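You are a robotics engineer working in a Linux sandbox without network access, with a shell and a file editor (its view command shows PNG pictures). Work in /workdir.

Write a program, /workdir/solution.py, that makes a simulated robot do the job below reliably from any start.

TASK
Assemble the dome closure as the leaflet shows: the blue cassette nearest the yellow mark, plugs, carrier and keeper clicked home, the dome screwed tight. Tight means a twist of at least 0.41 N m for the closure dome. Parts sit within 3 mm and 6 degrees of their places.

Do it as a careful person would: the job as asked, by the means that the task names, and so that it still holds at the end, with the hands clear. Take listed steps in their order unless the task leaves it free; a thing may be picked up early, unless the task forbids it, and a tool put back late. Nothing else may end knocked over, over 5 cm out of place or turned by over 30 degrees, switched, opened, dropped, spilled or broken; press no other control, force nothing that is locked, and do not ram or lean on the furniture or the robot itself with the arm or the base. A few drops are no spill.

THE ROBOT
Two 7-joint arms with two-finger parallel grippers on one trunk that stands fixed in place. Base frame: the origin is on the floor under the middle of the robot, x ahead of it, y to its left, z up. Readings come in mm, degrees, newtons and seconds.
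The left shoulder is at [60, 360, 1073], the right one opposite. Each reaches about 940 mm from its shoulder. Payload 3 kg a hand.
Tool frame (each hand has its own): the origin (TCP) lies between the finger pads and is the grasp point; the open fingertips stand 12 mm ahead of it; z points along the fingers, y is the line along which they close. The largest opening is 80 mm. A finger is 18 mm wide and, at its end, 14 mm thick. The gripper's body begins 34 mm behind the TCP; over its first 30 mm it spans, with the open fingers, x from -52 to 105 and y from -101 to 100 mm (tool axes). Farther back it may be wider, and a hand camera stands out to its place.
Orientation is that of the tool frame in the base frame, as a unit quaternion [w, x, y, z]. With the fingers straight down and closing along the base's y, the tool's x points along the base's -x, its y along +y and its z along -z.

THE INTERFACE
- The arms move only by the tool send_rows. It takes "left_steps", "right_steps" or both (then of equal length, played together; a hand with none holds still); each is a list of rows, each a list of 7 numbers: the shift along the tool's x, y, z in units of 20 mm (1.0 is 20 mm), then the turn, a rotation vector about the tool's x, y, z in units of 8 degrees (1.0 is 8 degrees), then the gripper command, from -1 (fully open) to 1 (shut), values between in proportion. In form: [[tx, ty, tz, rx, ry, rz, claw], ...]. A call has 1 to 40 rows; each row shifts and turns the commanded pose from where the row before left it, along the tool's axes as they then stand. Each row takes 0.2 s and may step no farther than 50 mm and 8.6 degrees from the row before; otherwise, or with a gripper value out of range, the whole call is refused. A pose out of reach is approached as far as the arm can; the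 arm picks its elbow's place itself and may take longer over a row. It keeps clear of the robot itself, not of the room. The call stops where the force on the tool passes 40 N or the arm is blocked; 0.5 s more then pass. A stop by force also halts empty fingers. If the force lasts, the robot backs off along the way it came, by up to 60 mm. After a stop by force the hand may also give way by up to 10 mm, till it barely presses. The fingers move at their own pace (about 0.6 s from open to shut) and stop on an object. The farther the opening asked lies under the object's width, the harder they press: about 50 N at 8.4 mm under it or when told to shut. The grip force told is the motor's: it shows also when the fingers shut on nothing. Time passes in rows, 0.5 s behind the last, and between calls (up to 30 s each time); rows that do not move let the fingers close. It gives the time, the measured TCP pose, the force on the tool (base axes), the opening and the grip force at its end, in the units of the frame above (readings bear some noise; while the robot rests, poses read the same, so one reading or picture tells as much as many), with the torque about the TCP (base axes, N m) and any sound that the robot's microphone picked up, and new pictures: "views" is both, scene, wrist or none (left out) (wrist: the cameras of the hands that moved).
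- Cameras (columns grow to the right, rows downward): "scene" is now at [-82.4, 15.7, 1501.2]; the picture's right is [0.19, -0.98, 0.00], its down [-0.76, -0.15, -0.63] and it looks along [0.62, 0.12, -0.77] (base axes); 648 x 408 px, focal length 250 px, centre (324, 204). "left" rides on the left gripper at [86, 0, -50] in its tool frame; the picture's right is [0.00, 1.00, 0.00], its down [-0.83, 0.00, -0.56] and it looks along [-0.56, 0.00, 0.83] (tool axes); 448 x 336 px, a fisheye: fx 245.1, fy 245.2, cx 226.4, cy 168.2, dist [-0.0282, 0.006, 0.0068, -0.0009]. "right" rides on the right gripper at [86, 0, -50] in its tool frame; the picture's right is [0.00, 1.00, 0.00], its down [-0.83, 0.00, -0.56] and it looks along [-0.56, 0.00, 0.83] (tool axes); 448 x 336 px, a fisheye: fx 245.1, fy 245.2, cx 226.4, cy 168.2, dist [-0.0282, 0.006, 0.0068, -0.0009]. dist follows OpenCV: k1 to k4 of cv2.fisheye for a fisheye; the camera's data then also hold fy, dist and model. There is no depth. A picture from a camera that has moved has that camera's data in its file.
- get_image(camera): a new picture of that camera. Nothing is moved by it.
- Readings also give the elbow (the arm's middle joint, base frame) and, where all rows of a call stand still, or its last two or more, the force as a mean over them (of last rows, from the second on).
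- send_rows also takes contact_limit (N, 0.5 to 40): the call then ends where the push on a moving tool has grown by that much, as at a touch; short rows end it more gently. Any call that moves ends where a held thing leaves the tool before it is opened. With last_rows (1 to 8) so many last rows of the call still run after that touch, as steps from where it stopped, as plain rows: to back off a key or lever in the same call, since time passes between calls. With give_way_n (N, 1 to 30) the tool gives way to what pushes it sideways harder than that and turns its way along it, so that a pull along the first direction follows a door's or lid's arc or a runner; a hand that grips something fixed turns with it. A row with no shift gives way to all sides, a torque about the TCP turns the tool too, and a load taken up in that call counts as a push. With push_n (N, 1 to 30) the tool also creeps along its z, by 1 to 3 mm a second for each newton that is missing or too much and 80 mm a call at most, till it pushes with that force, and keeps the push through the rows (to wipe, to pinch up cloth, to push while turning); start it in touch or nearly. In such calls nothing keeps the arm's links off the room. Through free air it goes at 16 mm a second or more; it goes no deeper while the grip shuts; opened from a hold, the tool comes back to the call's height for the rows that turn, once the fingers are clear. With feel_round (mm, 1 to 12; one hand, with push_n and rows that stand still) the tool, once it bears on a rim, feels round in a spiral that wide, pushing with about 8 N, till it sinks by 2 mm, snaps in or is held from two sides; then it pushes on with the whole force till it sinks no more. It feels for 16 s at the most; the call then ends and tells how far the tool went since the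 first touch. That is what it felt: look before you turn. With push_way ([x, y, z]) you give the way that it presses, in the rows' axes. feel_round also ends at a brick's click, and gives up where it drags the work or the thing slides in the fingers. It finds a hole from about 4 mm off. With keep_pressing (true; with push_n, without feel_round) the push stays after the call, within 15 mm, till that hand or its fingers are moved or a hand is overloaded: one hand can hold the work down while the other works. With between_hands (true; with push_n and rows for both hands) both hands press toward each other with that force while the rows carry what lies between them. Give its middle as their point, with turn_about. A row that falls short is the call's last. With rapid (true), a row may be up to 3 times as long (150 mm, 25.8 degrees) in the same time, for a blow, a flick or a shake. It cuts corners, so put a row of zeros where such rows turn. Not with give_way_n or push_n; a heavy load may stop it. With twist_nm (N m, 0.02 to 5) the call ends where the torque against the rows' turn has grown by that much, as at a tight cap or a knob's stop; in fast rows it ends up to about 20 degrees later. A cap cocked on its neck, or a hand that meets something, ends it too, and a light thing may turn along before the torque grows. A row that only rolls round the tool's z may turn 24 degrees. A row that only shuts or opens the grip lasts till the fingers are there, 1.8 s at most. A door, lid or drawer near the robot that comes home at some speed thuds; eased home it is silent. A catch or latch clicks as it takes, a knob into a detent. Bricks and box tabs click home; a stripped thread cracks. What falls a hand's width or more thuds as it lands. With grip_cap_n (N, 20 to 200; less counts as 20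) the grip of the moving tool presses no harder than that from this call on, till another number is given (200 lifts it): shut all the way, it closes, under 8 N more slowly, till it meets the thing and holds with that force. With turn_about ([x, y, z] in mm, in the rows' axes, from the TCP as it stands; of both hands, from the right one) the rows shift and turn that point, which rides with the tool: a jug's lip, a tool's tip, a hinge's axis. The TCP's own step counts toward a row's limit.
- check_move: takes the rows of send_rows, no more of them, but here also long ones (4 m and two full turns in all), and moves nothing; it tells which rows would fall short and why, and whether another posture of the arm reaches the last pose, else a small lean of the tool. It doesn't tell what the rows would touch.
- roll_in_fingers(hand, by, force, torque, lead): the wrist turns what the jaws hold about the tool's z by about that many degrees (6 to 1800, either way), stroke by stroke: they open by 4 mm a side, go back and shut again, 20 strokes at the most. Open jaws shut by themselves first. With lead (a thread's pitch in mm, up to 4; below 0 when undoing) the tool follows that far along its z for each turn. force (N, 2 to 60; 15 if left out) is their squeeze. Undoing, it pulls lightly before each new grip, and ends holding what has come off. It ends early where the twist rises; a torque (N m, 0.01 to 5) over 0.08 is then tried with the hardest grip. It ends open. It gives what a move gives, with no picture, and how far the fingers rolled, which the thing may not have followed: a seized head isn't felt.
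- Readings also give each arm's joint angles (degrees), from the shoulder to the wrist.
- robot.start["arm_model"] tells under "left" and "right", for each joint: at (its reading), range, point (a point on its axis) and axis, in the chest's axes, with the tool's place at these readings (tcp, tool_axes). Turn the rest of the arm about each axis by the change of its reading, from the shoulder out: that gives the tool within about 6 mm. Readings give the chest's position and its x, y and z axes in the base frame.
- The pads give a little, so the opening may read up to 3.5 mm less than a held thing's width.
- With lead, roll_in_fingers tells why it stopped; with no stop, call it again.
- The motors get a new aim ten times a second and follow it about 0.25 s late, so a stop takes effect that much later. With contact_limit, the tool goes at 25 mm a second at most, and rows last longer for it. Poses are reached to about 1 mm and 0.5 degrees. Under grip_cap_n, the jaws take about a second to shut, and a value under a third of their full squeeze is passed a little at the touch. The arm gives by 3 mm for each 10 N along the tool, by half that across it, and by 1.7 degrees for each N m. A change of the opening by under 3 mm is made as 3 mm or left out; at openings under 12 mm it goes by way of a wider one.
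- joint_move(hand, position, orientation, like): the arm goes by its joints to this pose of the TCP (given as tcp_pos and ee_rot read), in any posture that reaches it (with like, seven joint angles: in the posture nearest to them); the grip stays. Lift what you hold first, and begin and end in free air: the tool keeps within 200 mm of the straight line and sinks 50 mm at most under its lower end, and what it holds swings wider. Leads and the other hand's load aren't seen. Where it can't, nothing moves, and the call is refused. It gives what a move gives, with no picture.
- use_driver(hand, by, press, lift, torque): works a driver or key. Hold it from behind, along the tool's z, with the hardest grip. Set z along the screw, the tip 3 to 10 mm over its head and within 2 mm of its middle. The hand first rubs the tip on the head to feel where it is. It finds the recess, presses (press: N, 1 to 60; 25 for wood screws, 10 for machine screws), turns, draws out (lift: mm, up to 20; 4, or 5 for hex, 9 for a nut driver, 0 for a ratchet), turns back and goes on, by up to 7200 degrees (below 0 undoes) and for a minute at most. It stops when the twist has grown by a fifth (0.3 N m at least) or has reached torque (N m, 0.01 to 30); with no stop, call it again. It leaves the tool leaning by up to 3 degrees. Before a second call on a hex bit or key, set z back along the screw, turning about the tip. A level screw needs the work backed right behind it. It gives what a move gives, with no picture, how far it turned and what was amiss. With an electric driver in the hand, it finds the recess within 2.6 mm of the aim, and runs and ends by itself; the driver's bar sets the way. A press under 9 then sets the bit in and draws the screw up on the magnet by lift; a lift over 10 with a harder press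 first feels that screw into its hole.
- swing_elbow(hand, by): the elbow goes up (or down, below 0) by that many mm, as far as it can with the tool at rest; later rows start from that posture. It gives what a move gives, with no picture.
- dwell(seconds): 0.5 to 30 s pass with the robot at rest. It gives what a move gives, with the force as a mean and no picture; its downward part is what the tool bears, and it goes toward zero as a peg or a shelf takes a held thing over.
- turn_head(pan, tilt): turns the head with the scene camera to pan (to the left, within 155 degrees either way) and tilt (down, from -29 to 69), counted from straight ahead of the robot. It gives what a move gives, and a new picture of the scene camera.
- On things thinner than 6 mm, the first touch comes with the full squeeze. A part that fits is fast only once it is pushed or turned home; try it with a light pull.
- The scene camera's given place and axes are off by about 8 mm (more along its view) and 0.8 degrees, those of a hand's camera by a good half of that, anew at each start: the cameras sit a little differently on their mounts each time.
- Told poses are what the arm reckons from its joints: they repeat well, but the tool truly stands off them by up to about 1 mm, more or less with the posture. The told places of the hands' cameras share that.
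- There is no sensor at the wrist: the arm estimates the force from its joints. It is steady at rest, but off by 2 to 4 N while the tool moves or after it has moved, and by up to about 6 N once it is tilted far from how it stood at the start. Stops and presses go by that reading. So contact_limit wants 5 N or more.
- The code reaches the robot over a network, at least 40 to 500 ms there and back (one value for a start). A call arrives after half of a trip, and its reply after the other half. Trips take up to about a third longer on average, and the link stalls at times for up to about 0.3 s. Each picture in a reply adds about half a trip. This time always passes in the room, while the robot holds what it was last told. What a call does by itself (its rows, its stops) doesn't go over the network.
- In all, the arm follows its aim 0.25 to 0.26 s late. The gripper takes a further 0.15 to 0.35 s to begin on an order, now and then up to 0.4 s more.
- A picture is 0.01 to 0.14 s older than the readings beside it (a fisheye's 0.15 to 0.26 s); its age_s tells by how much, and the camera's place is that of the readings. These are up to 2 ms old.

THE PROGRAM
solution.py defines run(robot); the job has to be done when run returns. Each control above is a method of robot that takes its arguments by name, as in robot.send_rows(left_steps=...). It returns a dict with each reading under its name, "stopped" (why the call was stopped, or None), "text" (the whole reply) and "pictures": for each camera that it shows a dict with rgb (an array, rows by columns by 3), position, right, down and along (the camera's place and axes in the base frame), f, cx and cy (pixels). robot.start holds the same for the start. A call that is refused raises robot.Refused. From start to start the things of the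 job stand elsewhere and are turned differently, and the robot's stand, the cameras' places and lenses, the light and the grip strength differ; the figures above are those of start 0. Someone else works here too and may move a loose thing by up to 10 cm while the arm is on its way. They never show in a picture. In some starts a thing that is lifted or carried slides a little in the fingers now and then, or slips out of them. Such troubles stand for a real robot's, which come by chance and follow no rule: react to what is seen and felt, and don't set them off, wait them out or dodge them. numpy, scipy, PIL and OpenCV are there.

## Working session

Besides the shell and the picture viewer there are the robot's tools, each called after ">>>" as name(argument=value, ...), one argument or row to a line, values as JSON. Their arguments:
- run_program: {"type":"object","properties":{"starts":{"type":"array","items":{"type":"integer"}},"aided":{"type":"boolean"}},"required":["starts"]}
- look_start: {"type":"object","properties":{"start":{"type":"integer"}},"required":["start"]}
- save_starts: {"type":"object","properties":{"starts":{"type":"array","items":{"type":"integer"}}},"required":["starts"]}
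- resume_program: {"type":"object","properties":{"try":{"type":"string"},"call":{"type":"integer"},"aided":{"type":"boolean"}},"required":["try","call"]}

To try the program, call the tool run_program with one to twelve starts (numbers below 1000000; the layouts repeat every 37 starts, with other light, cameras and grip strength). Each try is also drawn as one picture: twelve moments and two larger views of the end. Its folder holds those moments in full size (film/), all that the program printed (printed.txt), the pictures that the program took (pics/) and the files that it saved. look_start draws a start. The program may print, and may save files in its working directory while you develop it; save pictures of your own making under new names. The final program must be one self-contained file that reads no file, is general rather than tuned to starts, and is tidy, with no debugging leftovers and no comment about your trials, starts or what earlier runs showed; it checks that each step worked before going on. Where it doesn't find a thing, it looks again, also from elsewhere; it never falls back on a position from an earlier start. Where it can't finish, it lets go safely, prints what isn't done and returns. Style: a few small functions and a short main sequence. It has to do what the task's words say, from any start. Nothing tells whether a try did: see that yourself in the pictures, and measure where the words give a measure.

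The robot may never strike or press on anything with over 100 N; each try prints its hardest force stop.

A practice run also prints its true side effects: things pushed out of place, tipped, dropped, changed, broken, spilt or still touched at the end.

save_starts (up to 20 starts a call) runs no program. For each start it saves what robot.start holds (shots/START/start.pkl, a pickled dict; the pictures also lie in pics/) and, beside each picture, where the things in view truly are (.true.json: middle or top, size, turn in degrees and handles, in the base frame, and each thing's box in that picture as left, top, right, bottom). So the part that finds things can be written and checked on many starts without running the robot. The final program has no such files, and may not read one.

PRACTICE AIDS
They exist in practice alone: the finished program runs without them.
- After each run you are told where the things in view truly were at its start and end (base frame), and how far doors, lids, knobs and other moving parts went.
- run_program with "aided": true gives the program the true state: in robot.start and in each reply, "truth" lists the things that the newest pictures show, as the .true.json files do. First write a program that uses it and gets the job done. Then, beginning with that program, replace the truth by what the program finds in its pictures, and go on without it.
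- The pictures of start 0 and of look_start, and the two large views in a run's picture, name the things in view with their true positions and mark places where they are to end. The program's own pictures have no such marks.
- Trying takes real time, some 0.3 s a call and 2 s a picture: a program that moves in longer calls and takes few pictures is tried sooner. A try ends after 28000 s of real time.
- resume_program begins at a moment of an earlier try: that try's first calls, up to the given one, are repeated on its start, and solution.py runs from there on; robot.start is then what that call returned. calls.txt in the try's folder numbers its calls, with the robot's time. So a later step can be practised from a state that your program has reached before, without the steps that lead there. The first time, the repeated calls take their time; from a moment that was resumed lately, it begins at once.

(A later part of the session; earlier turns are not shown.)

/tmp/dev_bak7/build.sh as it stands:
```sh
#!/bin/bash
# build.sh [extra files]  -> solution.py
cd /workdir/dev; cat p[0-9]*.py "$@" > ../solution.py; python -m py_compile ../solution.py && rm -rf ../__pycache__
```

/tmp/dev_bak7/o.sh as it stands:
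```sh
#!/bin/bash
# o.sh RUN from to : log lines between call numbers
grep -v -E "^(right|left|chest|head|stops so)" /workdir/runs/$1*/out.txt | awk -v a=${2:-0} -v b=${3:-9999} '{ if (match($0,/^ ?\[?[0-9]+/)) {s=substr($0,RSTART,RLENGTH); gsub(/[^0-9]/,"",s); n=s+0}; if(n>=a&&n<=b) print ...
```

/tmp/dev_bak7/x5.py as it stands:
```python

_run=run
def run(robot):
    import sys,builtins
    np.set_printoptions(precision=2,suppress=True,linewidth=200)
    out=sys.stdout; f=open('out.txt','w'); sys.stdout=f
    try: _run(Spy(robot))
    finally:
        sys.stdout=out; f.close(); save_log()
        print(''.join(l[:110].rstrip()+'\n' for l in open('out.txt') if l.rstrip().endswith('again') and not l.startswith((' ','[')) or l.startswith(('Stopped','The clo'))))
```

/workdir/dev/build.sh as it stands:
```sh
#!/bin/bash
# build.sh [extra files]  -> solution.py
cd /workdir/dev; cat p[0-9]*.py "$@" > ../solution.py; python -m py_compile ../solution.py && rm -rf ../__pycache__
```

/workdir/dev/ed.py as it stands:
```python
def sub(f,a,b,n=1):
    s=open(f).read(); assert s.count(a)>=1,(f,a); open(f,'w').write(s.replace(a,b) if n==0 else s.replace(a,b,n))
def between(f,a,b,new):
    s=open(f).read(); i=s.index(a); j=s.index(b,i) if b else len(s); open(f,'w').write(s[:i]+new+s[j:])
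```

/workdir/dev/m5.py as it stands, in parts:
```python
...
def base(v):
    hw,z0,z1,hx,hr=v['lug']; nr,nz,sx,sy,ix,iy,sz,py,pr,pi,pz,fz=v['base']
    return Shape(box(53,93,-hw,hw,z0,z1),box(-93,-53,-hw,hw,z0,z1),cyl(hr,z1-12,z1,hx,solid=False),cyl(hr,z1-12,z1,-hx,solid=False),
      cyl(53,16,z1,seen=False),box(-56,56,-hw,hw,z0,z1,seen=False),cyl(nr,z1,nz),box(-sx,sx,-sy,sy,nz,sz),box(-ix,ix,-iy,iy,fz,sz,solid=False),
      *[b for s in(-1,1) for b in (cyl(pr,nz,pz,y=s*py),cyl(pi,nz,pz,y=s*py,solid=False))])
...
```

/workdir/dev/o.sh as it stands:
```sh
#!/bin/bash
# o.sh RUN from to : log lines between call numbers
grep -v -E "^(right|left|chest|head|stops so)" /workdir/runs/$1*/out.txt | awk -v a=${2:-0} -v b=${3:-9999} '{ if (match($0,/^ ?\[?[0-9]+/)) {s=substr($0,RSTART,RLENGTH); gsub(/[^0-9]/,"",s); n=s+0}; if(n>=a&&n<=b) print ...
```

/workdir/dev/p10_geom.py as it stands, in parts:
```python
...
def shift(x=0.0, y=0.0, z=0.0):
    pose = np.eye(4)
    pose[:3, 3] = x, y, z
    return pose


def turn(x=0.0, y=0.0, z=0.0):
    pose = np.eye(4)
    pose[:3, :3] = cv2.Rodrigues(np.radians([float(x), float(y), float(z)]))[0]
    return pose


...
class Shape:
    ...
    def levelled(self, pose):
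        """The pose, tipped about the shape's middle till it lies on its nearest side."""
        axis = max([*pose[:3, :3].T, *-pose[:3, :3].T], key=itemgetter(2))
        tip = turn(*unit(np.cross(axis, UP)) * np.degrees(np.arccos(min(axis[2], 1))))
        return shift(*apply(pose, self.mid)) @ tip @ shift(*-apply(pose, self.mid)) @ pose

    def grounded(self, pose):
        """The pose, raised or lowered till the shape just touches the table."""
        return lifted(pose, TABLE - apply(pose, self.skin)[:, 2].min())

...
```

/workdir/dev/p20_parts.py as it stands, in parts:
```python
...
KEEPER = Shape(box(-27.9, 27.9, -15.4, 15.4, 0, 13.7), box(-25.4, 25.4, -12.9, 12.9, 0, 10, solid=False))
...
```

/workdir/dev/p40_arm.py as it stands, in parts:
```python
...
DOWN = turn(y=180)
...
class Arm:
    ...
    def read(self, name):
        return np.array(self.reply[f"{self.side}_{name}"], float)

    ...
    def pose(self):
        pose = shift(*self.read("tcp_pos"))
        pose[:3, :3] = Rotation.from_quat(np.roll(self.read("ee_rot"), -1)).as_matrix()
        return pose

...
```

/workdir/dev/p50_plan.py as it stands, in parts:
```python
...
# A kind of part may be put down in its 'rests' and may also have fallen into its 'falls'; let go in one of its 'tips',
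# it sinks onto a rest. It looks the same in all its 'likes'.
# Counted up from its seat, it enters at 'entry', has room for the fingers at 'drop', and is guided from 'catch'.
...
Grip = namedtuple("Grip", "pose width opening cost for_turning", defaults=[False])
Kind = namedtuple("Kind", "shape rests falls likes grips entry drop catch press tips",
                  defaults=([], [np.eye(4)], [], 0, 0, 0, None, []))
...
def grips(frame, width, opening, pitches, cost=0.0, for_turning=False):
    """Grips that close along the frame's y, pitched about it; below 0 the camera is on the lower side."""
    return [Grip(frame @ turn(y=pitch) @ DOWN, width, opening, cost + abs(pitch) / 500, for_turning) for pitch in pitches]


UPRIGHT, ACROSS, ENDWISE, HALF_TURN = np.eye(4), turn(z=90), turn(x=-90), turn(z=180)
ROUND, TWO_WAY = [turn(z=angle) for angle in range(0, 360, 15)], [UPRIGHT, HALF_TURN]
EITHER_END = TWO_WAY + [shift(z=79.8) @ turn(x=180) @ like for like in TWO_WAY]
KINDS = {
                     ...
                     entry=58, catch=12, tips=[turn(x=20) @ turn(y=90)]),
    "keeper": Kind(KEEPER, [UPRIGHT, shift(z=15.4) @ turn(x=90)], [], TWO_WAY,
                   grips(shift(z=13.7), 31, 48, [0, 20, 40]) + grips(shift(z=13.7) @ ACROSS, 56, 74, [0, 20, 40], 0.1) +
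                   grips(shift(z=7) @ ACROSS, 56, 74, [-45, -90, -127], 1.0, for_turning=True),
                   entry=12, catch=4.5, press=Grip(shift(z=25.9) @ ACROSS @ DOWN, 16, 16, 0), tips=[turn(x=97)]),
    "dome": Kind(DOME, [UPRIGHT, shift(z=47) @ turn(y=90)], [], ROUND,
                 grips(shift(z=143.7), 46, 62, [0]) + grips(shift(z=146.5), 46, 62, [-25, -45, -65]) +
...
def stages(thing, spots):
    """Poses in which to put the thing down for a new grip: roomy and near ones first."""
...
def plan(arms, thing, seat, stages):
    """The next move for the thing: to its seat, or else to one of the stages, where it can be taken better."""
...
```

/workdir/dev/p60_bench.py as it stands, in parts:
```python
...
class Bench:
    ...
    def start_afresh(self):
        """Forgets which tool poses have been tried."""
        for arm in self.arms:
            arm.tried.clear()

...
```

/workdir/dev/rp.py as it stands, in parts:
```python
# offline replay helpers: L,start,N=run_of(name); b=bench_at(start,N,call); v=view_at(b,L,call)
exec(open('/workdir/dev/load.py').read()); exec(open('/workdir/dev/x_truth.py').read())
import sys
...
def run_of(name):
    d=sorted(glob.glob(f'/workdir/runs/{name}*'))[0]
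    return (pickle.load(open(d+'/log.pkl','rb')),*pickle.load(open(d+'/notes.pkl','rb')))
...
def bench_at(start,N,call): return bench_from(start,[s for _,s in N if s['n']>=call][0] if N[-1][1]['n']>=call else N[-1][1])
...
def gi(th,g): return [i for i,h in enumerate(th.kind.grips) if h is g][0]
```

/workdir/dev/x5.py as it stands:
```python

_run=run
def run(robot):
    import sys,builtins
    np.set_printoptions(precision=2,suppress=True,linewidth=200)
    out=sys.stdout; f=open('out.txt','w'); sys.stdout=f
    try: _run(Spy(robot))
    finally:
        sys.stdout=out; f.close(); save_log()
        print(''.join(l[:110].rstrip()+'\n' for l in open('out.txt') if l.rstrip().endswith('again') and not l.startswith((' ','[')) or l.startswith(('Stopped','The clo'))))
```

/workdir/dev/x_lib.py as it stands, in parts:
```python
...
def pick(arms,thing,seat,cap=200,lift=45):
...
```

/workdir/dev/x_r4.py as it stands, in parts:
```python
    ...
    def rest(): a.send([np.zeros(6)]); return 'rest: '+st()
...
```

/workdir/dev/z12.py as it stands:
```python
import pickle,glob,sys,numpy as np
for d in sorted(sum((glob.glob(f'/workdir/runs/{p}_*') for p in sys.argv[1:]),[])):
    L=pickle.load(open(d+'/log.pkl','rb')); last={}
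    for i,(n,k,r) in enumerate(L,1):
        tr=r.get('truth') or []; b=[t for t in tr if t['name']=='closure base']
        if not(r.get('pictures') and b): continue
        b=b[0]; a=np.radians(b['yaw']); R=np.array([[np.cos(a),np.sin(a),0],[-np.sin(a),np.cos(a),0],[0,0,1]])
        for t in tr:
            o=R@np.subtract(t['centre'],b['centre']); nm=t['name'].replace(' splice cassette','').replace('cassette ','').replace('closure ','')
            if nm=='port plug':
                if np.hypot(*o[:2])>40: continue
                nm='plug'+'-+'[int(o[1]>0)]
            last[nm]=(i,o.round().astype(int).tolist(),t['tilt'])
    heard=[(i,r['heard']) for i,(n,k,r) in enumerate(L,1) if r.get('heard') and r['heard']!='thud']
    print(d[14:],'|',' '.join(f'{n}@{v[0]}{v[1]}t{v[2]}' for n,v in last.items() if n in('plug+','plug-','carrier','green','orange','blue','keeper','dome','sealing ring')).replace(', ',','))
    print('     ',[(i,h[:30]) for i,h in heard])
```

```bash
cd /workdir/dev; export OMP_NUM_THREADS=1 OPENBLAS_NUM_THREADS=1; cat > /tmp/e.py <<'E'
import sys; sys.path.insert(0,'/workdir/dev')
from ed import *
sub('p50_plan.py','"keeper": Kind(KEEPER, [UPRIGHT, shift(z=15.4) @ turn(x=90)], [], TWO_WAY,','"keeper": Kind(KEEPER, [UPRIGHT], [shift(z=15.4) @ turn(x=90)], TWO_WAY,')
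sub('p50_plan.py','press=Grip(shift(z=25.9) @ ACROSS @ DOWN, 16, 16, 0), tips=[turn(x=97)]),','press=Grip(shift(z=25.9) @ ACROSS @ DOWN, 16, 16, 0),\n                   tips=[turn(x=22), turn(x=97)]),')
E
python /tmp/e.py; cat > k5.py <<'E'
exec(open('/workdir/dev/rp.py').read())
L,start,N=run_of('055_start1014')
part=int(sys.argv[1])
b=bench_at(start,N,87); t=b.keeper; seat=b.base.pose@t.seat
for k,(xy,rx,yaw) in enumerate([((517,0),90,-90),((517,0),90,90),((760,-122),90,0),((760,-122),180,30),((600,-200),90,140),((450,50),180,100)]):
    if k%2!=part: continue
    t.pose=t.shape.grounded(shift(*xy)@turn(z=yaw)@turn(x=rx)); b.start_afresh(); out=f'{xy} {rx} {yaw}:'
    for step in range(5):
        t0=time.time(); m=plan(b.arms,t,seat,stages(t,b.spots))
        if not m: out+=' none'; break
        out+=f' [{m.pick.arm.side[0]}{gi(t,m.pick.grip)} c{m.cost:.1f} '+('seat' if m.goal is seat else f'tilt{np.degrees(np.arccos(m.goal[2,2])):.0f} top{np.degrees(np.arctan2(m.goal[1,2],m.goal[0,2])):.0f}')+f' {time.time()-t0:.0f}s]'
        if m.goal is seat: break
        t.pose=t.shape.grounded(t.shape.levelled(m.goal))
    print(out,flush=True)
E
(timeout 560 python k5.py 0 & timeout 560 python k5.py 1; wait)
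```

```text
(517, 0) 90 90: [r6 c2.8 tilt22 top180 8s] [l0 c0.7 seat 3s]
(760, -122) 180 30: none
(517, 0) 90 -90: [r6 c2.9 tilt22 top180 9s] [l0 c0.7 seat 3s]
(760, -122) 90 0: [r6 c2.8 tilt22 top180 6s] [l0 c0.7 seat 3s]
(600, -200) 90 140: [r6 c2.7 tilt22 top180 8s] [l0 c0.7 seat 3s]
(450, 50) 180 100: [l8 c6.6 tilt97 top180 22s] [r6 c2.9 tilt22 top180 7s] [l0 c0.7 seat 2s]
```

```bash
cd /workdir/dev; export OMP_NUM_THREADS=1 OPENBLAS_NUM_THREADS=1; cat > /tmp/e.py <<'E'
import sys; sys.path.insert(0,'/workdir/dev')
from ed import *
sub('p50_plan.py','[-45, -90, -127], 1.0, for_turning=True),','[-45, -90, -127], 1.0, for_turning=True) +\n                   grips(shift(z=3) @ ACROSS, 56, 74, [180], 4.0, for_turning=True),')
sub('p50_plan.py','tips=[turn(x=22), turn(x=97)]','tips=[turn(x=22), turn(x=97), turn(x=179.5)]')
sub('k5.py',"[((517,0),90,-90),((517,0),90,90),((760,-122),90,0),((760,-122),180,30),((600,-200),90,140),((450,50),180,100)]","[((760,-122),180,30),((760,-122),180,90),((850,200),180,30),((420,-200),180,0),((600,-200),180,140),((450,50),180,10),((860,60),90,80),((400,250),90,10)]")
E
python /tmp/e.py;(timeout 560 python k5.py 0 & timeout 560 python k5.py 1; wait)
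```

```text
(760, -122) 180 90: [l8 c7.0 tilt97 top180 41s] [r6 c2.9 tilt22 top180 7s] [l0 c0.7 seat 2s]
(760, -122) 180 30: [r9 c9.5 tilt180 top180 18s] [r8 c6.8 tilt97 top180 36s] [r6 c2.9 tilt22 top180 5s] [l0 c0.7 seat 1s]
(850, 200) 180 30: none
(600, -200) 180 140: [r8 c6.7 tilt97 top180 25s] [r6 c2.9 tilt22 top180 6s] [l0 c0.7 seat 2s]
(860, 60) 90 80: none
(420, -200) 180 0: [r8 c6.6 tilt97 top180 36s] [r6 c2.9 tilt22 top180 6s] [l0 c0.7 seat 2s]
(450, 50) 180 10: [l8 c6.6 tilt97 top180 41s] [r6 c2.9 tilt22 top180 7s] [l0 c0.7 seat 2s]
(400, 250) 90 10: [l6 c2.7 tilt22 top180 7s] [l0 c0.7 seat 2s]
```

```bash
cd /workdir/dev; export OMP_NUM_THREADS=1 OPENBLAS_NUM_THREADS=1; cat > /tmp/e.py <<'E'
import sys; sys.path.insert(0,'/workdir/dev')
from ed import *
sub('p50_plan.py','turn(x=179.5)','turn(x=180)')
sub('p50_plan.py','# it sinks onto a rest. It looks','# it sinks onto its nearest side. It looks')
E
python /tmp/e.py; ./build.sh x_truth.py x_log.py x_r2.py x5.py
```

```text
(no output)
```

>>> resume_program(
  try="052_start1014",
  call=1392,
  aided=true,
)

```text
start 1014: the program ran to its end; ended at 2748 s after 182 calls; force stops 0; side effects: none; picture: runs/056_start1014/film.png
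truly, at the start (base frame, mm): closure base middle [763.0, 75.0, 766.0], turned 141.0 degrees; blue splice cassette middle [625.0, 196.0, 788.0], turned -57.0 degrees; orange splice cassette middle [660.0, 219.0, 788.0], turned -57.0 degrees; green splice cassette middle [590.0, 173.0, 788.0], turned -57.0 degrees; sealing ring middle [827.0, -245.0, 744.0], turned -40.0 degrees; port plug middle [476.0, -74.0, 748.0], turned -38.0 degrees; port plug middle [563.0, -127.0, 748.0], turned 72.0 degrees; cassette carrier middle [449.0, 114.0, 755.0], turned 129.0 degrees; cassette keeper middle [735.0, -125.0, 747.0], turned 114.0 degrees; closure dome middle [923.0, -81.0, 787.0], turned 73.0 degrees; slotted stand middle [625.0, 196.0, 753.0], turned -57.0 degrees
truly, at the end (base frame, mm): closure base middle [757.0, 68.0, 766.0], turned 142.0 degrees; blue splice cassette middle [762.0, 76.0, 834.0], turned -38.0 degrees; orange splice cassette middle [756.0, 68.0, 834.0], turned 142.0 degrees; green splice cassette middle [751.0, 61.0, 834.0], turned -38.0 degrees; sealing ring middle [756.0, 68.0, 768.0], turned 94.0 degrees; port plug middle [775.0, 91.0, 795.0], turned -128.0 degrees; port plug middle [739.0, 46.0, 795.0], turned -128.0 degrees; cassette carrier middle [757.0, 68.0, 818.0], turned 142.0 degrees; cassette keeper middle [757.0, 68.0, 871.0], turned -38.0 degrees; closure dome middle [923.0, -81.0, 787.0], turned 73.0 degrees; slotted stand middle [604.0, 184.0, 753.0], turned -70.0 degrees; leaflet middle [986.0, 159.0, 873.0], turned -49.0 degrees
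The closure part done
```

```bash
cd /workdir/dev; export OMP_NUM_THREADS=1 OPENBLAS_NUM_THREADS=1; ./o.sh 056_start1014 0 2000 | grep -v -E "loose|base tracked|colour|tracked|found" | head -60; python z12.py 056
```

```text
 38 keeper fallen c0.38 20/49 q0.51 n840 [760. -122.2 753.7 -101.1 148.9 0. ] E[-1. 1. -0.]
 38 hollow 0.29
 38 PLAN keeper right [8] 6.7 [516.8 -0. 757. 74.4 -74.4 -65.8]
 52 keeper held q0.70 n176 [0. 0. -0.1 -0.1 -0.1 0.1] E[-0. 1. 0.]
 87 keeper fallen c0.14 18/49 q0.70 n652 [504.9 -1. 755.2 -70.6 69.6 -68.8] E[-0. 0. -1.]
 87 hollow -0.1
 87 PLAN keeper left [6] 2.8 [512.6 -0. 745.8 17.3 -17.3 -88.8]
 109 keeper held q0.42 n231 [0. 0.1 -0.1 0.1 0.3 -0.1] E[-0. -1. 0.]
 146 keeper fallen c0.52 11/49 q0.68 n558 [521.2 0.2 740. 0. 0. -90.2] E[0. 0. -0.]
 146 hollow 0.2
 146 PLAN keeper right [1] 1.2 direct
 168 keeper held q0.75 n111 [-0. -0. 0. -0.1 -0.3 0.2] E[-1. 0. -1.]
 174 keeper held q0.48 n110 [0.4 0.1 0.4 0. 0.6 0.1] E[-0. 0. 1.]
 176 keeper held q0.87 n111 [0. -0. 0. 0. -0. 0.] E[-1. 1. -1.]
[178] in (0, 0) [755.5 69.1 884.9] F[-2. -1. 2.] w30.2 touch 
 178 off [-0.1 0.4 0.7 -0.2 0.1 0.1]
[179] push12 [755.8 69.4 884.4] F[-2. -2. 10.] w30.2 
[180] push22 [756.2 69.4 883.5] F[-5. -4. 20.] w30.2 heard: snap
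The closure part done
056_start1014 | blue@176[1,-9,68]t0 orange@176[0,0,68]t180 green@176[0,9,68]t0 sealing ring@176[1,1,2]t0 plug-@176[0,-29,29]t0 plug+@176[1,28,29]t0 carrier@176[0,0,52]t0 keeper@176[0,0,121]t1 dome@176[-223,15,21]t90
      [(180, 'snap')]
```

```bash
cd /workdir/dev; mkdir -p ../bak13; cp p[0-9]*.py ../bak13/; ./build.sh x_truth.py x_log.py x5.py; head -5 ../runs/048_start1000/calls.txt; grep -c snap ../runs/048_start1000/calls.txt
```

```text
1 1.3 s send_rows
2 2.4 s send_rows
3 4.0 s send_rows
4 5.1 s send_rows
5 6.8 s send_rows
0
```

>>> run_program(
  starts=[1020,1021,1022,1023,1024,1025,1026,1027,1028,1029,1030,1031],
  aided=true,
)

```text
start 1020: the program ran to its end; ended at 1022 s after 512 calls; force stops 0; side effects: none; picture: runs/057_start1020/film.png
truly, at the start (base frame, mm): closure base middle [577.0, 5.0, 766.0], turned -90.0 degrees; blue splice cassette middle [614.0, 191.0, 788.0], turned -111.0 degrees; orange splice cassette middle [653.0, 177.0, 788.0], turned -111.0 degrees; green splice cassette middle [575.0, 206.0, 788.0], turned -111.0 degrees; sealing ring middle [550.0, -191.0, 744.0], turned 31.0 degrees; port plug middle [384.0, 148.0, 748.0], turned 106.0 degrees; port plug middle [465.0, 183.0, 748.0], turned 96.0 degrees; cassette carrier middle [699.0, -41.0, 755.0], turned -66.0 degrees; cassette keeper middle [410.0, 66.0, 747.0], turned 120.0 degrees; closure dome middle [707.0, -228.0, 787.0], turned 3.0 degrees; slotted stand middle [614.0, 191.0, 753.0], turned -111.0 degrees; leaflet middle [862.0, 22.0, 873.0], turned -90.0 degrees
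truly, at the end (base frame, mm): closure base middle [579.0, 5.0, 766.0], turned -91.0 degrees; sealing ring middle [580.0, 4.0, 768.0], turned 98.0 degrees; closure dome middle [579.0, 5.0, 844.0], turned -41.0 degrees
The closure is assembled and its dome is tight.

start 1021: the program ran to its end; ended at 1115 s after 617 calls; force stops 0; side effects: none; picture: runs/057_start1021/film.png
truly, at the start (base frame, mm): closure base middle [549.0, 68.0, 766.0], turned 5.0 degrees; blue splice cassette middle [535.0, 217.0, 788.0], turned -62.0 degrees; orange splice cassette middle [572.0, 236.0, 788.0], turned -62.0 degrees; green splice cassette middle [498.0, 197.0, 788.0], turned -62.0 degrees; sealing ring middle [400.0, -188.0, 744.0], turned 71.0 degrees; port plug middle [370.0, 22.0, 748.0], turned -79.0 degrees; port plug middle [613.0, -228.0, 748.0], turned 108.0 degrees; cassette carrier middle [407.0, 189.0, 755.0], turned 96.0 degrees; cassette keeper middle [309.0, 58.0, 747.0], turned 49.0 degrees; closure dome middle [590.0, -96.0, 787.0], turned -13.0 degrees; slotted stand middle [535.0, 217.0, 753.0], turned -62.0 degrees; leaflet middle [812.0, 71.0, 873.0], turned -105.0 degrees
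truly, at the end (base frame, mm): closure base middle [550.0, 68.0, 766.0], turned 3.0 degrees; sealing ring middle [550.0, 67.0, 768.0], turned 177.0 degrees; closure dome middle [550.0, 68.0, 844.0], turned -52.0 degrees
dome: the dome isn't seen in the fingers as it was taken; trying again
The closure is assembled and its dome is tight.

start 1022: the program ran to its end; ended at 1423 s after 766 calls; force stops 1, the hardest at 42 N; side effects: none; picture: runs/057_start1022/film.png
truly, at the start (base frame, mm): closure base middle [594.0, 64.0, 766.0], turned -133.0 degrees; blue splice cassette middle [535.0, 227.0, 788.0], turned -73.0 degrees; orange splice cassette middle [575.0, 239.0, 788.0], turned -73.0 degrees; green splice cassette middle [494.0, 214.0, 788.0], turned -73.0 degrees; sealing ring middle [725.0, -190.0, 744.0], turned -137.0 degrees; port plug middle [674.0, 24.0, 748.0], turned -112.0 degrees; port plug middle [749.0, 85.0, 748.0], turned 124.0 degrees; cassette carrier middle [429.0, 128.0, 755.0], turned 158.0 degrees; cassette keeper middle [427.0, -12.0, 747.0], turned -59.0 degrees; closure dome middle [810.0, -40.0, 787.0], turned 34.0 degrees; slotted stand middle [535.0, 227.0, 753.0], turned -73.0 degrees; leaflet middle [819.0, 285.0, 873.0], turned -42.0 degrees
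truly, at the end (base frame, mm): closure base middle [508.0, 0.0, 766.0], turned 179.0 degrees; sealing ring middle [508.0, 0.0, 768.0], turned 87.0 degrees; closure dome middle [508.0, 0.0, 844.0], turned -71.0 degrees
ring: the ring isn't seen in the fingers as it was taken; trying again
The closure is assembled and its dome is tight.

start 1023: the program ran to its end; ended at 1174 s after 676 calls; force stops 0; side effects: none; picture: runs/057_start1023/film.png
truly, at the start (base frame, mm): closure base middle [676.0, 169.0, 766.0], turned 28.0 degrees; blue splice cassette middle [542.0, 252.0, 788.0], turned -61.0 degrees; orange splice cassette middle [579.0, 272.0, 788.0], turned -61.0 degrees; green splice cassette middle [505.0, 232.0, 788.0], turned -61.0 degrees; sealing ring middle [786.0, -134.0, 744.0], turned 38.0 degrees; port plug middle [697.0, 41.0, 748.0], turned -119.0 degrees; port plug middle [748.0, -30.0, 748.0], turned 46.0 degrees; cassette carrier middle [572.0, -52.0, 755.0], turned 52.0 degrees; cassette keeper middle [774.0, 81.0, 747.0], turned 65.0 degrees; closure dome middle [893.0, -17.0, 787.0], turned -126.0 degrees; slotted stand middle [542.0, 252.0, 753.0], turned -61.0 degrees; leaflet middle [857.0, 355.0, 873.0], turned -38.0 degrees
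truly, at the end (base frame, mm): closure base middle [675.0, 168.0, 766.0], turned 29.0 degrees; sealing ring middle [676.0, 167.0, 768.0], turned 67.0 degrees; closure dome middle [675.0, 168.0, 844.0], turned 66.0 degrees
keeper: the keeper isn't held as it should be; trying again
The closure is assembled and its dome is tight.

start 1024: the program ran to its end; ended at 1130 s after 584 calls; force stops 0; side effects: none; picture: runs/057_start1024/film.png
truly, at the start (base frame, mm): closure base middle [679.0, 17.0, 766.0], turned -48.0 degrees; blue splice cassette middle [616.0, 191.0, 788.0], turned -62.0 degrees; orange splice cassette middle [653.0, 211.0, 788.0], turned -62.0 degrees; green splice cassette middle [579.0, 171.0, 788.0], turned -62.0 degrees; sealing ring middle [542.0, -60.0, 744.0], turned -150.0 degrees; port plug middle [782.0, -195.0, 748.0], turned -161.0 degrees; port plug middle [835.0, 61.0, 748.0], turned -161.0 degrees; cassette carrier middle [469.0, 30.0, 755.0], turned -37.0 degrees; cassette keeper middle [706.0, -185.0, 747.0], turned -117.0 degrees; closure dome middle [876.0, -74.0, 812.0], turned -44.0 degrees; slotted stand middle [616.0, 191.0, 753.0], turned -62.0 degrees
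truly, at the end (base frame, mm): closure base middle [533.0, -18.0, 766.0], turned -89.0 degrees; sealing ring middle [534.0, -19.0, 768.0], turned -143.0 degrees; closure dome middle [533.0, -18.0, 844.0], turned -24.0 degrees
The closure is assembled and its dome is tight.

start 1025: the program ran to its end; ended at 1327 s after 623 calls; force stops 0; side effects: none; picture: runs/057_start1025/film.png
truly, at the start (base frame, mm): closure base middle [520.0, 73.0, 766.0], turned -30.0 degrees; blue splice cassette middle [532.0, 230.0, 788.0], turned -81.0 degrees; orange splice cassette middle [573.0, 236.0, 788.0], turned -81.0 degrees; green splice cassette middle [490.0, 223.0, 788.0], turned -81.0 degrees; sealing ring middle [444.0, -159.0, 744.0], turned -81.0 degrees; port plug middle [412.0, 313.0, 748.0], turned -116.0 degrees; port plug middle [429.0, 263.0, 748.0], turned 44.0 degrees; cassette carrier middle [513.0, 328.0, 755.0], turned 96.0 degrees; cassette keeper middle [705.0, -2.0, 747.0], turned 0.0 degrees; closure dome middle [650.0, -171.0, 787.0], turned -100.0 degrees; slotted stand middle [532.0, 230.0, 753.0], turned -81.0 degrees; leaflet middle [880.0, 50.0, 873.0], turned -96.0 degrees
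truly, at the end (base frame, mm): closure base middle [521.0, 75.0, 766.0], turned -29.0 degrees; sealing ring middle [521.0, 74.0, 768.0], turned -64.0 degrees; closure dome middle [521.0, 75.0, 844.0], turned -40.0 degrees
The closure is assembled and its dome is tight.

start 1026: the program ran to its end; ended at 1004 s after 526 calls; force stops 0; side effects: none; picture: runs/057_start1026/film.png
truly, at the start (base frame, mm): closure base middle [586.0, 55.0, 766.0], turned -21.0 degrees; blue splice cassette middle [668.0, 219.0, 788.0], turned -85.0 degrees; orange splice cassette middle [710.0, 222.0, 788.0], turned -85.0 degrees; green splice cassette middle [626.0, 215.0, 788.0], turned -85.0 degrees; sealing ring middle [554.0, -182.0, 744.0], turned 23.0 degrees; port plug middle [735.0, -6.0, 748.0], turned 2.0 degrees; port plug middle [740.0, 33.0, 748.0], turned 122.0 degrees; cassette carrier middle [411.0, -34.0, 755.0], turned -97.0 degrees; cassette keeper middle [400.0, -149.0, 747.0], turned -48.0 degrees; closure dome middle [712.0, -194.0, 787.0], turned -1.0 degrees; slotted stand middle [668.0, 219.0, 753.0], turned -85.0 degrees
truly, at the end (base frame, mm): closure base middle [590.0, 105.0, 766.0], turned -21.0 degrees; sealing ring middle [590.0, 104.0, 768.0], turned 28.0 degrees; closure dome middle [590.0, 105.0, 844.0], turned -61.0 degrees
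The closure is assembled and its dome is tight.

start 1027: the program ran to its end; ended at 899 s after 532 calls; force stops 0; side effects: none; picture: runs/057_start1027/film.png
truly, at the start (base frame, mm): closure base middle [596.0, 96.0, 766.0], turned 134.0 degrees; blue splice cassette middle [461.0, 227.0, 788.0], turned -35.0 degrees; orange splice cassette middle [485.0, 262.0, 788.0], turned -35.0 degrees; green splice cassette middle [437.0, 193.0, 788.0], turned -35.0 degrees; sealing ring middle [608.0, -111.0, 744.0], turned 51.0 degrees; port plug middle [332.0, 81.0, 748.0], turned 111.0 degrees; port plug middle [697.0, -58.0, 748.0], turned -107.0 degrees; cassette carrier middle [515.0, -25.0, 755.0], turned -145.0 degrees; cassette keeper middle [454.0, 74.0, 747.0], turned -178.0 degrees; closure dome middle [788.0, 12.0, 787.0], turned 132.0 degrees; leaflet middle [723.0, 371.0, 873.0], turned -41.0 degrees; slotted stand middle [461.0, 227.0, 753.0], turned -35.0 degrees
truly, at the end (base frame, mm): closure base middle [599.0, 96.0, 766.0], turned 135.0 degrees; sealing ring middle [599.0, 97.0, 768.0], turned 96.0 degrees; closure dome middle [599.0, 96.0, 844.0], turned 79.0 degrees
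The closure is assembled and its dome is tight.

start 1028: the program ran to its end; ended at 961 s after 582 calls; force stops 1, the hardest at 41 N; side effects: none; picture: runs/057_start1028/film.png
truly, at the start (base frame, mm): closure base middle [560.0, -5.0, 766.0], turned 178.0 degrees; blue splice cassette middle [617.0, 134.0, 788.0], turned -119.0 degrees; orange splice cassette middle [654.0, 113.0, 788.0], turned -119.0 degrees; green splice cassette middle [580.0, 154.0, 788.0], turned -119.0 degrees; sealing ring middle [541.0, -211.0, 744.0], turned 22.0 degrees; port plug middle [509.0, 114.0, 748.0], turned -11.0 degrees; port plug middle [727.0, 49.0, 748.0], turned 153.0 degrees; cassette carrier middle [565.0, 295.0, 755.0], turned 85.0 degrees; cassette keeper middle [470.0, 253.0, 747.0], turned -173.0 degrees; closure dome middle [753.0, -65.0, 787.0], turned 122.0 degrees; slotted stand middle [617.0, 134.0, 753.0], turned -119.0 degrees
truly, at the end (base frame, mm): closure base middle [564.0, -7.0, 766.0], turned 180.0 degrees; sealing ring middle [565.0, -7.0, 768.0], turned 52.0 degrees; closure dome middle [564.0, -7.0, 844.0], turned 65.0 degrees
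The closure is assembled and its dome is tight.

start 1029: the program ran to its end; ended at 941 s after 561 calls; force stops 0; side effects: none; picture: runs/057_start1029/film.png
truly, at the start (base frame, mm): closure base middle [566.0, 105.0, 766.0], turned 134.0 degrees; blue splice cassette middle [449.0, 251.0, 788.0], turned -66.0 degrees; orange splice cassette middle [488.0, 268.0, 788.0], turned -66.0 degrees; green splice cassette middle [411.0, 234.0, 788.0], turned -66.0 degrees; sealing ring middle [610.0, -129.0, 744.0], turned -109.0 degrees; port plug middle [694.0, 164.0, 748.0], turned -30.0 degrees; port plug middle [327.0, 135.0, 748.0], turned 130.0 degrees; cassette carrier middle [616.0, 205.0, 755.0], turned 48.0 degrees; cassette keeper middle [406.0, 87.0, 747.0], turned -176.0 degrees; closure dome middle [765.0, 36.0, 787.0], turned -19.0 degrees; slotted stand middle [449.0, 251.0, 753.0], turned -66.0 degrees
truly, at the end (base frame, mm): closure base middle [568.0, 105.0, 766.0], turned 135.0 degrees; sealing ring middle [567.0, 105.0, 768.0], turned -18.0 degrees; closure dome middle [568.0, 105.0, 844.0], turned 65.0 degrees
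The closure is assembled and its dome is tight.

start 1030: the program ran to its end; ended at 1233 s after 732 calls; force stops 0; side effects: none; picture: runs/057_start1030/film.png
truly, at the start (base frame, mm): closure base middle [615.0, 119.0, 766.0], turned 66.0 degrees; blue splice cassette middle [459.0, 219.0, 788.0], turned -61.0 degrees; orange splice cassette middle [496.0, 239.0, 788.0], turned -61.0 degrees; green splice cassette middle [422.0, 198.0, 788.0], turned -61.0 degrees; sealing ring middle [615.0, -122.0, 744.0], turned 164.0 degrees; port plug middle [512.0, 348.0, 748.0], turned -3.0 degrees; port plug middle [550.0, 305.0, 748.0], turned 148.0 degrees; cassette carrier middle [377.0, 77.0, 755.0], turned -154.0 degrees; cassette keeper middle [481.0, -8.0, 747.0], turned 160.0 degrees; closure dome middle [820.0, -75.0, 787.0], turned -68.0 degrees; slotted stand middle [459.0, 219.0, 753.0], turned -61.0 degrees; leaflet middle [743.0, 335.0, 873.0], turned -44.0 degrees
truly, at the end (base frame, mm): closure base middle [618.0, 119.0, 766.0], turned 65.0 degrees; sealing ring middle [618.0, 119.0, 768.0], turned -177.0 degrees; closure dome middle [618.0, 119.0, 844.0], turned 50.0 degrees
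first plug: the first plug has slipped out of the fingers; trying again
first plug: the first plug isn't where it was; trying again
The closure is assembled and its dome is tight.

start 1031: the program ran to its end; ended at 1065 s after 597 calls; force stops 0; side effects: none; picture: runs/057_start1031/film.png
truly, at the start (base frame, mm): closure base middle [469.0, 46.0, 766.0], turned 14.0 degrees; blue splice cassette middle [563.0, 210.0, 788.0], turned -100.0 degrees; orange splice cassette middle [604.0, 203.0, 788.0], turned -100.0 degrees; green splice cassette middle [521.0, 217.0, 788.0], turned -100.0 degrees; sealing ring middle [459.0, -115.0, 744.0], turned -149.0 degrees; port plug middle [318.0, 23.0, 748.0], turned 6.0 degrees; port plug middle [354.0, -247.0, 748.0], turned 63.0 degrees; cassette carrier middle [347.0, 251.0, 755.0], turned -88.0 degrees; cassette keeper middle [321.0, -110.0, 747.0], turned 113.0 degrees; closure dome middle [643.0, -272.0, 787.0], turned -123.0 degrees; leaflet middle [779.0, 93.0, 873.0], turned -99.0 degrees; slotted stand middle [563.0, 210.0, 753.0], turned -100.0 degrees
truly, at the end (base frame, mm): closure base middle [531.0, 33.0, 766.0], turned 18.0 degrees; sealing ring middle [531.0, 34.0, 768.0], turned 146.0 degrees; closure dome middle [531.0, 33.0, 844.0], turned -52.0 degrees
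The closure is assembled and its dome is tight.
```

```bash
cd /workdir/dev; export OMP_NUM_THREADS=1 OPENBLAS_NUM_THREADS=1; python z12.py 057; python z9.py 057
```

```text
057_start1020 | blue@494[0,-10,68]t0 orange@494[0,0,68]t0 green@494[0,9,68]t0 sealing ring@494[0,0,2]t0 carrier@494[0,0,52]t0 keeper@494[0,0,105]t0 dome@494[0,0,78]t0 plug+@494[-1,29,29]t0 plug-@453[0,-29,29]t0
      [(159, 'snap'), (191, 'snap'), (273, 'snap'), (407, 'snap')]
057_start1021 | blue@598[0,-10,68]t0 orange@598[0,0,68]t0 green@598[0,9,68]t0 sealing ring@598[0,-1,2]t0 carrier@598[0,0,52]t0 keeper@598[0,0,105]t0 dome@598[0,0,78]t0 plug+@598[0,29,29]t0 plug-@598[-1,-29,29]t0
      [(150, 'snap'), (184, 'snap'), (284, 'snap'), (437, 'snap')]
057_start1022 | blue@748[-1,-10,68]t0 orange@748[-1,0,68]t0 green@748[0,9,68]t0 sealing ring@748[0,0,2]t0 carrier@748[0,0,52]t0 keeper@748[0,0,105]t0 dome@748[0,0,78]t0 plug+@592[1,29,29]t0 plug-@620[1,-29,29]t0
      [(280, 'snap'), (361, 'snap'), (434, 'snap'), (582, 'snap')]
057_start1023 | blue@658[0,-9,68]t0 orange@658[0,0,68]t0 green@658[0,9,68]t0 sealing ring@658[0,-1,2]t0 carrier@658[0,0,52]t0 keeper@658[0,0,105]t0 dome@658[0,0,78]t0 plug+@597[0,29,29]t0 plug-@602[0,-29,29]t0
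      [(173, 'snap'), (209, 'snap'), (243, 'snap'), (528, 'snap')]
057_start1024 | blue@566[0,-9,68]t0 orange@566[0,0,68]t0 green@566[0,9,68]t0 sealing ring@566[0,1,2]t0 carrier@566[0,0,52]t0 keeper@566[0,0,105]t0 dome@566[0,0,78]t0 plug+@495[0,28,29]t0 plug-@490[0,-29,29]t0
      [(186, 'snap'), (258, 'snap'), (302, 'snap'), (461, 'snap')]
057_start1025 | blue@605[-1,-9,68]t0 orange@605[0,-1,68]t0 green@605[0,9,68]t0 sealing ring@605[0,-1,2]t0 carrier@605[0,0,52]t0 keeper@605[0,0,105]t0 dome@605[0,0,78]t0 plug+@605[1,29,29]t0 plug-@605[0,-30,29]t0
      [(136, 'snap'), (219, 'snap'), (298, 'snap'), (525, 'snap')]
057_start1026 | blue@508[0,-9,68]t0 orange@508[0,-1,68]t0 green@508[0,9,68]t0 sealing ring@508[0,-1,2]t0 carrier@508[0,0,52]t0 keeper@508[0,0,105]t0 dome@508[0,0,78]t0 plug+@474[1,29,29]t0 plug-@474[0,-29,29]t0
      [(197, 'snap'), (244, 'snap'), (282, 'snap'), (420, 'snap')]
057_start1027 | blue@514[0,-10,68]t0 orange@514[1,-1,68]t0 green@514[1,9,68]t0 sealing ring@514[1,-1,2]t0 carrier@514[1,-1,52]t0 keeper@514[1,-1,105]t0 dome@514[1,-1,78]t0 plug+@464[1,29,29]t0 plug-@514[0,-30,29]t0
      [(155, 'snap'), (201, 'snap'), (280, 'snap'), (427, 'snap')]
057_start1028 | blue@564[0,-10,68]t0 orange@564[0,-1,68]t0 green@564[0,9,68]t0 sealing ring@564[-1,0,2]t0 carrier@564[0,0,52]t0 keeper@564[0,0,105]t0 dome@564[0,0,78]t0 plug+@514[1,29,29]t0 plug-@514[0,-29,29]t0
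      [(218, 'snap'), (253, 'snap'), (334, 'snap'), (465, 'snap')]
057_start1029 | blue@543[1,-9,68]t0 orange@543[1,1,68]t0 green@543[0,10,68]t0 sealing ring@543[1,1,2]t0 carrier@543[0,0,52]t0 keeper@543[0,0,105]t0 dome@543[0,0,78]t0 plug+@493[0,28,29]t0 plug-@476[-1,-29,29]t0
      [(172, 'snap'), (242, 'snap'), (303, 'snap'), (452, 'snap')]
057_start1030 | blue@715[0,-10,68]t0 orange@715[0,0,68]t0 green@715[0,9,68]t0 sealing ring@715[0,0,2]t0 carrier@715[0,0,52]t0 keeper@715[0,0,105]t0 dome@715[0,0,78]t0 plug+@663[0,29,29]t0 plug-@715[0,-29,29]t0
      [(271, 'snap'), (344, 'snap'), (420, 'snap'), (580, 'snap')]
057_start1031 | blue@579[0,-9,68]t0 orange@579[0,0,68]t0 green@579[0,9,68]t0 sealing ring@579[1,0,2]t0 carrier@579[0,0,52]t0 keeper@579[0,0,105]t0 dome@579[0,0,78]t0 plug+@579[0,29,29]t0 plug-@579[0,-28,29]t0
      [(180, 'snap'), (261, 'snap'), (331, 'snap'), (477, 'snap')]
057_start1020 l total 1085 z 853.0->844.0 rolled 1090 hand 2.2 holder 0.8 w 46.7->46.7 g 37.1 steps 7
057_start1021 l total 1085 z 853.0->844.0 rolled 1084 hand 1.5 holder 0.9 w 46.8->47.2 g 49.8 steps 6
057_start1022 r total 1084 z 853.0->844.0 rolled 1079 hand 4.9 holder 0.3 w 47.0->46.6 g 39.5 steps 12
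057_start1023 l total 1085 z 853.0->844.0 rolled 1084 hand 1.5 holder 0.7 w 47.2->47.2 g 41.4 steps 6
057_start1024 r total 1084 z 853.0->844.0 rolled 1074 hand 1.0 holder -359.3 w 46.8->46.8 g 31.2 steps 4
057_start1025 l total 1085 z 853.0->844.0 rolled 1083 hand 1.2 holder 0.5 w 47.4->47.4 g 42.3 steps 5
057_start1026 l total 1084 z 853.0->844.0 rolled 1098 hand 1.4 holder 0.4 w 46.7->46.7 g 46.1 steps 5
057_start1027 l total 1085 z 853.0->844.0 rolled 1098 hand 0.9 holder 0.5 w 46.8->46.8 g 42.7 steps 4
057_start1028 r total 1085 z 853.0->844.0 rolled 1095 hand 3.3 holder 1.0 w 47.4->47.4 g 49.8 steps 10
057_start1029 l total 1085 z 853.0->844.0 rolled 1085 hand 1.1 holder 0.7 w 47.2->47.2 g 42.8 steps 4
057_start1030 l total 1085 z 853.0->844.0 rolled 1074 hand 1.3 holder 0.6 w 47.1->47.1 g 50.2 steps 5
057_start1031 r total 1084 z 853.0->844.0 rolled 1079 hand 1.9 holder 0.9 w 47.2->47.2 g 35.8 steps 6
```

```bash
cd /workdir/dev; export OMP_NUM_THREADS=1 OPENBLAS_NUM_THREADS=1; for s in 1021 1022 1023 1030; do echo == $s; ./o.sh 057_start$s 0 2000 | grep -B7 -A4 "trying again" | cut -c1-170; done; for s in 1022 1028; do echo == $s; ./o.sh 057_start$s 0 2000 | grep -B4 -A3 -E "shove|force on the tool passed"; done; grep -h -E "SLIDE|ROOM|DRAG|REFUSED|CURVED" ../runs/057*/out.txt | cut -c1-170
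```

```text
== 1021
 445 PLAN dome right [4] 0.9 direct
 450 dome tracked q0.77 n58 [-0.1 0. 0.7 0.2 -0. -0. ] E[-0. 0. 1.]
 453 dome tracked q0.63 n42 [-0.1 0. 0.1 -0. 0. -0. ] E[-0. 0. 1.]
 456 dome held q0.59 n43 [-0. -0.2 0.3 0. -0.3 0.2] E[-0. 0. 0.]
 456 dome loose q0.62 n43 [0. -0. 0.7 0. 0.1 0.1] E[-0. 0. 0.]
 463 dome held q0.24 n46 [-0. -0. 0.2 -0. -2.6 0.1] E[0. -1. 1.]
 463 dome loose q0.32 n45 [-0. 0.1 1.8 -0. -0.9 -0. ] E[1. -2. 0.]
dome: the dome isn't seen in the fingers as it was taken; trying again
[463] TROUBLE [299.5 660.7 1130.3] F[-1. 1. 2.] w80.0 
[463] TROUBLE [551.2 61.5 1049.7] F[1. 2. 0.] w46.4 
 488 base found q0.60 n921 [0.8 0.2 -0. -0. 0. -0.1] E[-0. 0. -0.]
 516 dome found q0.77 n627 [-6.5 6.9 -0.1 -0. -0. -0. ] E[0. -0. -0.]
== 1022
 61 mark [0.67 0.01]
 70 ring found q0.77 n348 [1.2 -0.9 -0. 0. -0. 0. ] E[-1. -1. -0.]
 70 PLAN ring right [0] 0.7 direct
 75 ring tracked q0.66 n335 [1.1 0.7 -0.1 0. -0. -0. ] E[-0. 0. -0.]
 78 ring tracked q0.65 n289 [0.2 1.5 0. 0. -0. -0. ] E[0. 2. -0.]
 81 ring held q0.05 n255 [-0. 0. -0. 0. -0. -0.] E[2. -0. 14.]
 81 ring loose q0.09 n270 [3.2 0.1 4.8 -0.2 7.4 0.1] E[-0. -4. 9.]
ring: the ring isn't seen in the fingers as it was taken; trying again
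[81] TROUBLE [299.2 660. 1129.3] F[-0. -1. -1.] w79.9 
[81] TROUBLE [685. -165.6 798.2] F[2. -0. -2.] w6.3 
 105 base found q0.59 n492 [1.1 0.8 -0. -0. -0. 0. ] E[-0. 0. -0.]
 133 ring found q0.75 n1050 [-0.8 -0.8 -0. 0. -0. 0. ] E[-1. 0. 0.]
== 1023
 415 off [-0.2 -0.4 -0.8 -0. -0.1 -0. ]
 418 blue cassette seated q0.84 n49 [-0.2 -0.1 -1.5 -0.4 -0.2 0.3] E[1. -1. -1.]
 418 colour 0.91
 424 keeper found q0.80 n186 [-2.1 1. -0. -0. 0. 2.2] E[-0. -0. -0.]
 424 PLAN keeper left [3] 1.7 [570. 0. 740. 0. 0. 180.]
 432 keeper tracked q0.58 n186 [1. 0. 0.1 -0. 0. 0.1] E[1. -0. -0.]
 435 keeper tracked q0.57 n186 [0.2 -0.3 0.2 -0. 0. -0. ] E[1. -1. 0.]
keeper: the keeper isn't held as it should be; trying again
[438] TROUBLE [775.2 80.7 798.8] F[-0. -1. -2.] w62.8 
[438] TROUBLE [300.8 -660.1 1130.3] F[0. -1. -0.] w80.0 
 463 base found q0.64 n953 [-0.1 -0.2 -0.5 0. -0.1 -0. ] E[1. -2. -0.]
 491 keeper found q0.72 n534 [-0.2 -0.7 0.1 -0. 0. -0.1] E[-0. -1. 1.]
== 1030
 93 colour 0.86
 109 first plug found q0.79 n149 [-0.1 -1.1 -0. -1.9 -0. 0. ] E[0. -1. -0.]
 109 PLAN first plug left [8] 2.5 [580.8 -60. 748. -127.3 0. 127.3]
 115 first plug tracked q0.72 n146 [0.1 -0.4 -0. -0.9 0. 0. ] E[1. -2. -0.]
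 118 first plug tracked q0.54 n146 [0.3 0.8 -0.1 -0.1 0. -0. ] E[1. -1. -0.]
 121 first plug held q0.83 n78 [-0.1 0.4 -0.2 0. -0.2 -0.1] E[1. -1. -0.]
 121 first plug loose q0.83 n78 [-0.1 0.4 -0.2 0. -0.1 -0.1] E[1. -1. -0.]
first plug: the first plug has slipped out of the fingers; trying again
[123] TROUBLE [557.3 218.6 829.3] F[-0. -2. -0.] w0.0 stopped (left hand): the held thing left the tool; the commanded pose is now the measured one
[123] TROUBLE [299.8 -660.5 1130.2] F[0. 0. 1.] w16.4 
 141 base found q0.64 n689 [-0.7 -1.7 -0.3 -0. -0. 0.1] E[-1. -2. -0.]
 166 first plug found q0.61 n431 [25.7 -38. -70.9 -3.3 8.4 0.2] E[-1. -1. -0.]
--
 182 first plug tracked q0.45 n70 [1.1 0.7 -0. 0.6 -0. -0. ] E[0. -1. 0.]
 185 first plug tracked q0.00 n0 [0. 0. 0. 0. 0. 0.] E[0. -1. 0.]
 188 first plug held q0.38 n66 [-0. 0.1 -0.1 -0. -0.2 0. ] E[0. -0. 1.]
 188 first plug loose q0.70 n63 [-2.4 0. -0.2 -0. 5.1 -0. ] E[-1. 1. 0.]
 202 first plug found q0.74 n146 [-0.3 -2.3 -0. -0.1 -0. 0. ] E[-0. -1. 2.]
 202 PLAN first plug left [0] 1.5 direct
 219 first plug tracked q0.00 n144 [-0. -0. -0. 0. -0. -0.] E[-64. 29. 2.]
first plug: the first plug isn't where it was; trying again
[219] TROUBLE [522.9 -62.5 792. ] F[1. -1. 4.] w32.2 
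[219] TROUBLE [300.4 -659.8 1129.7] F[2. -0. -0.] w80.0 
 237 base found q0.67 n716 [-0.3 -0.2 -0. 0. 0. 0.1] E[-1. -2. -0.]
 243 first plug found q0.78 n143 [63.6 -30.7 -2. 0.9 0. -0. ] E[-1. -2. -0.]
== 1022
 248 off [-0.7 -0.3 1.4 -0.3 -0.2 0. ]
[249] push12 [618.5 38.1 806.8] F[-4. -4. 11.] w14.8 
[250] push22 [618.6 38.1 806.7] F[-6. -5. 21.] w14.8 
[251] push30 [618.7 37.9 805.9] F[-8. -6. 29.] w14.8 
[252] shove [619.4 37.3 806.7] F[-2. -2. 7.] w14.8 the force on the tool passed i
 260 first plug seated q0.83 n98 [1.4 -1.1 -1.6 -0.6 -0. 0. ] E[-0. 1. -2.]
 260 colour 0.99
 276 base tracked q0.59 n621 [1.7 -1.6 -0.2 -0. 0. -1. ] E[0. -0. 0.]
== 1028
 185 off [1.8 -0. 4.7 0.2 -0. -0.2]
[186] push12 [566.1 -27.9 806.5] F[-3. 1. 10.] w14.4 
[187] push22 [566.3 -28.1 806.3] F[-7. 3. 21.] w14.4 
[188] push30 [566.4 -28.1 806.2] F[-10. 4. 29.] w14.4 
[189] shove [568. -28.3 806.5] F[-1. -1. 4.] w14.4 the force on the tool passed i
 198 first plug seated q0.42 n117 [0.1 -0.7 1. -0.2 -0.5 -0. ] E[-1. 1. -1.]
 198 colour 0.78
 213 base tracked q0.55 n627 [1.4 -0.9 0.2 0. -0. 1.7] E[1. 1. -0.]
 379 CURVED right [ 300.3 -660.1 1130.2    0.2  180.    -0.2] [409.8  66.  803.7 155.4 -90.9   0. ]
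 554 CURVED right [ 299.7 -660.3 1129.8    0.   180.    -0.5] [425.5 -11.7 803.7 155.7 -90.3  -0. ]
 620 SLIDE left [ 596.2   63.7  739.7   -0.1   -0.  -132.3] [510.   0. 740.   0.   0. 180.]
 495 SLIDE left [679.2  17.7 739.6   0.    0.  -47.6] [530. -20. 740.  -0.  -0. -90.]
 164 CURVED right [ 332.7  100.2  939.8  127.2 -127.2    0.2] [ 300. -660. 1130.    0.  180.    0.]
 143 CURVED left [323.3   3.5 940.  109.5 142.6  -0.4] [ 300.  660. 1130.    0.  180.    0.]
 150 CURVED right [ 300.1 -660.4 1130.1    0.   180.    -0.7] [ 271.    19.8  791.9 -164.9   -5.6  -68.3]
```

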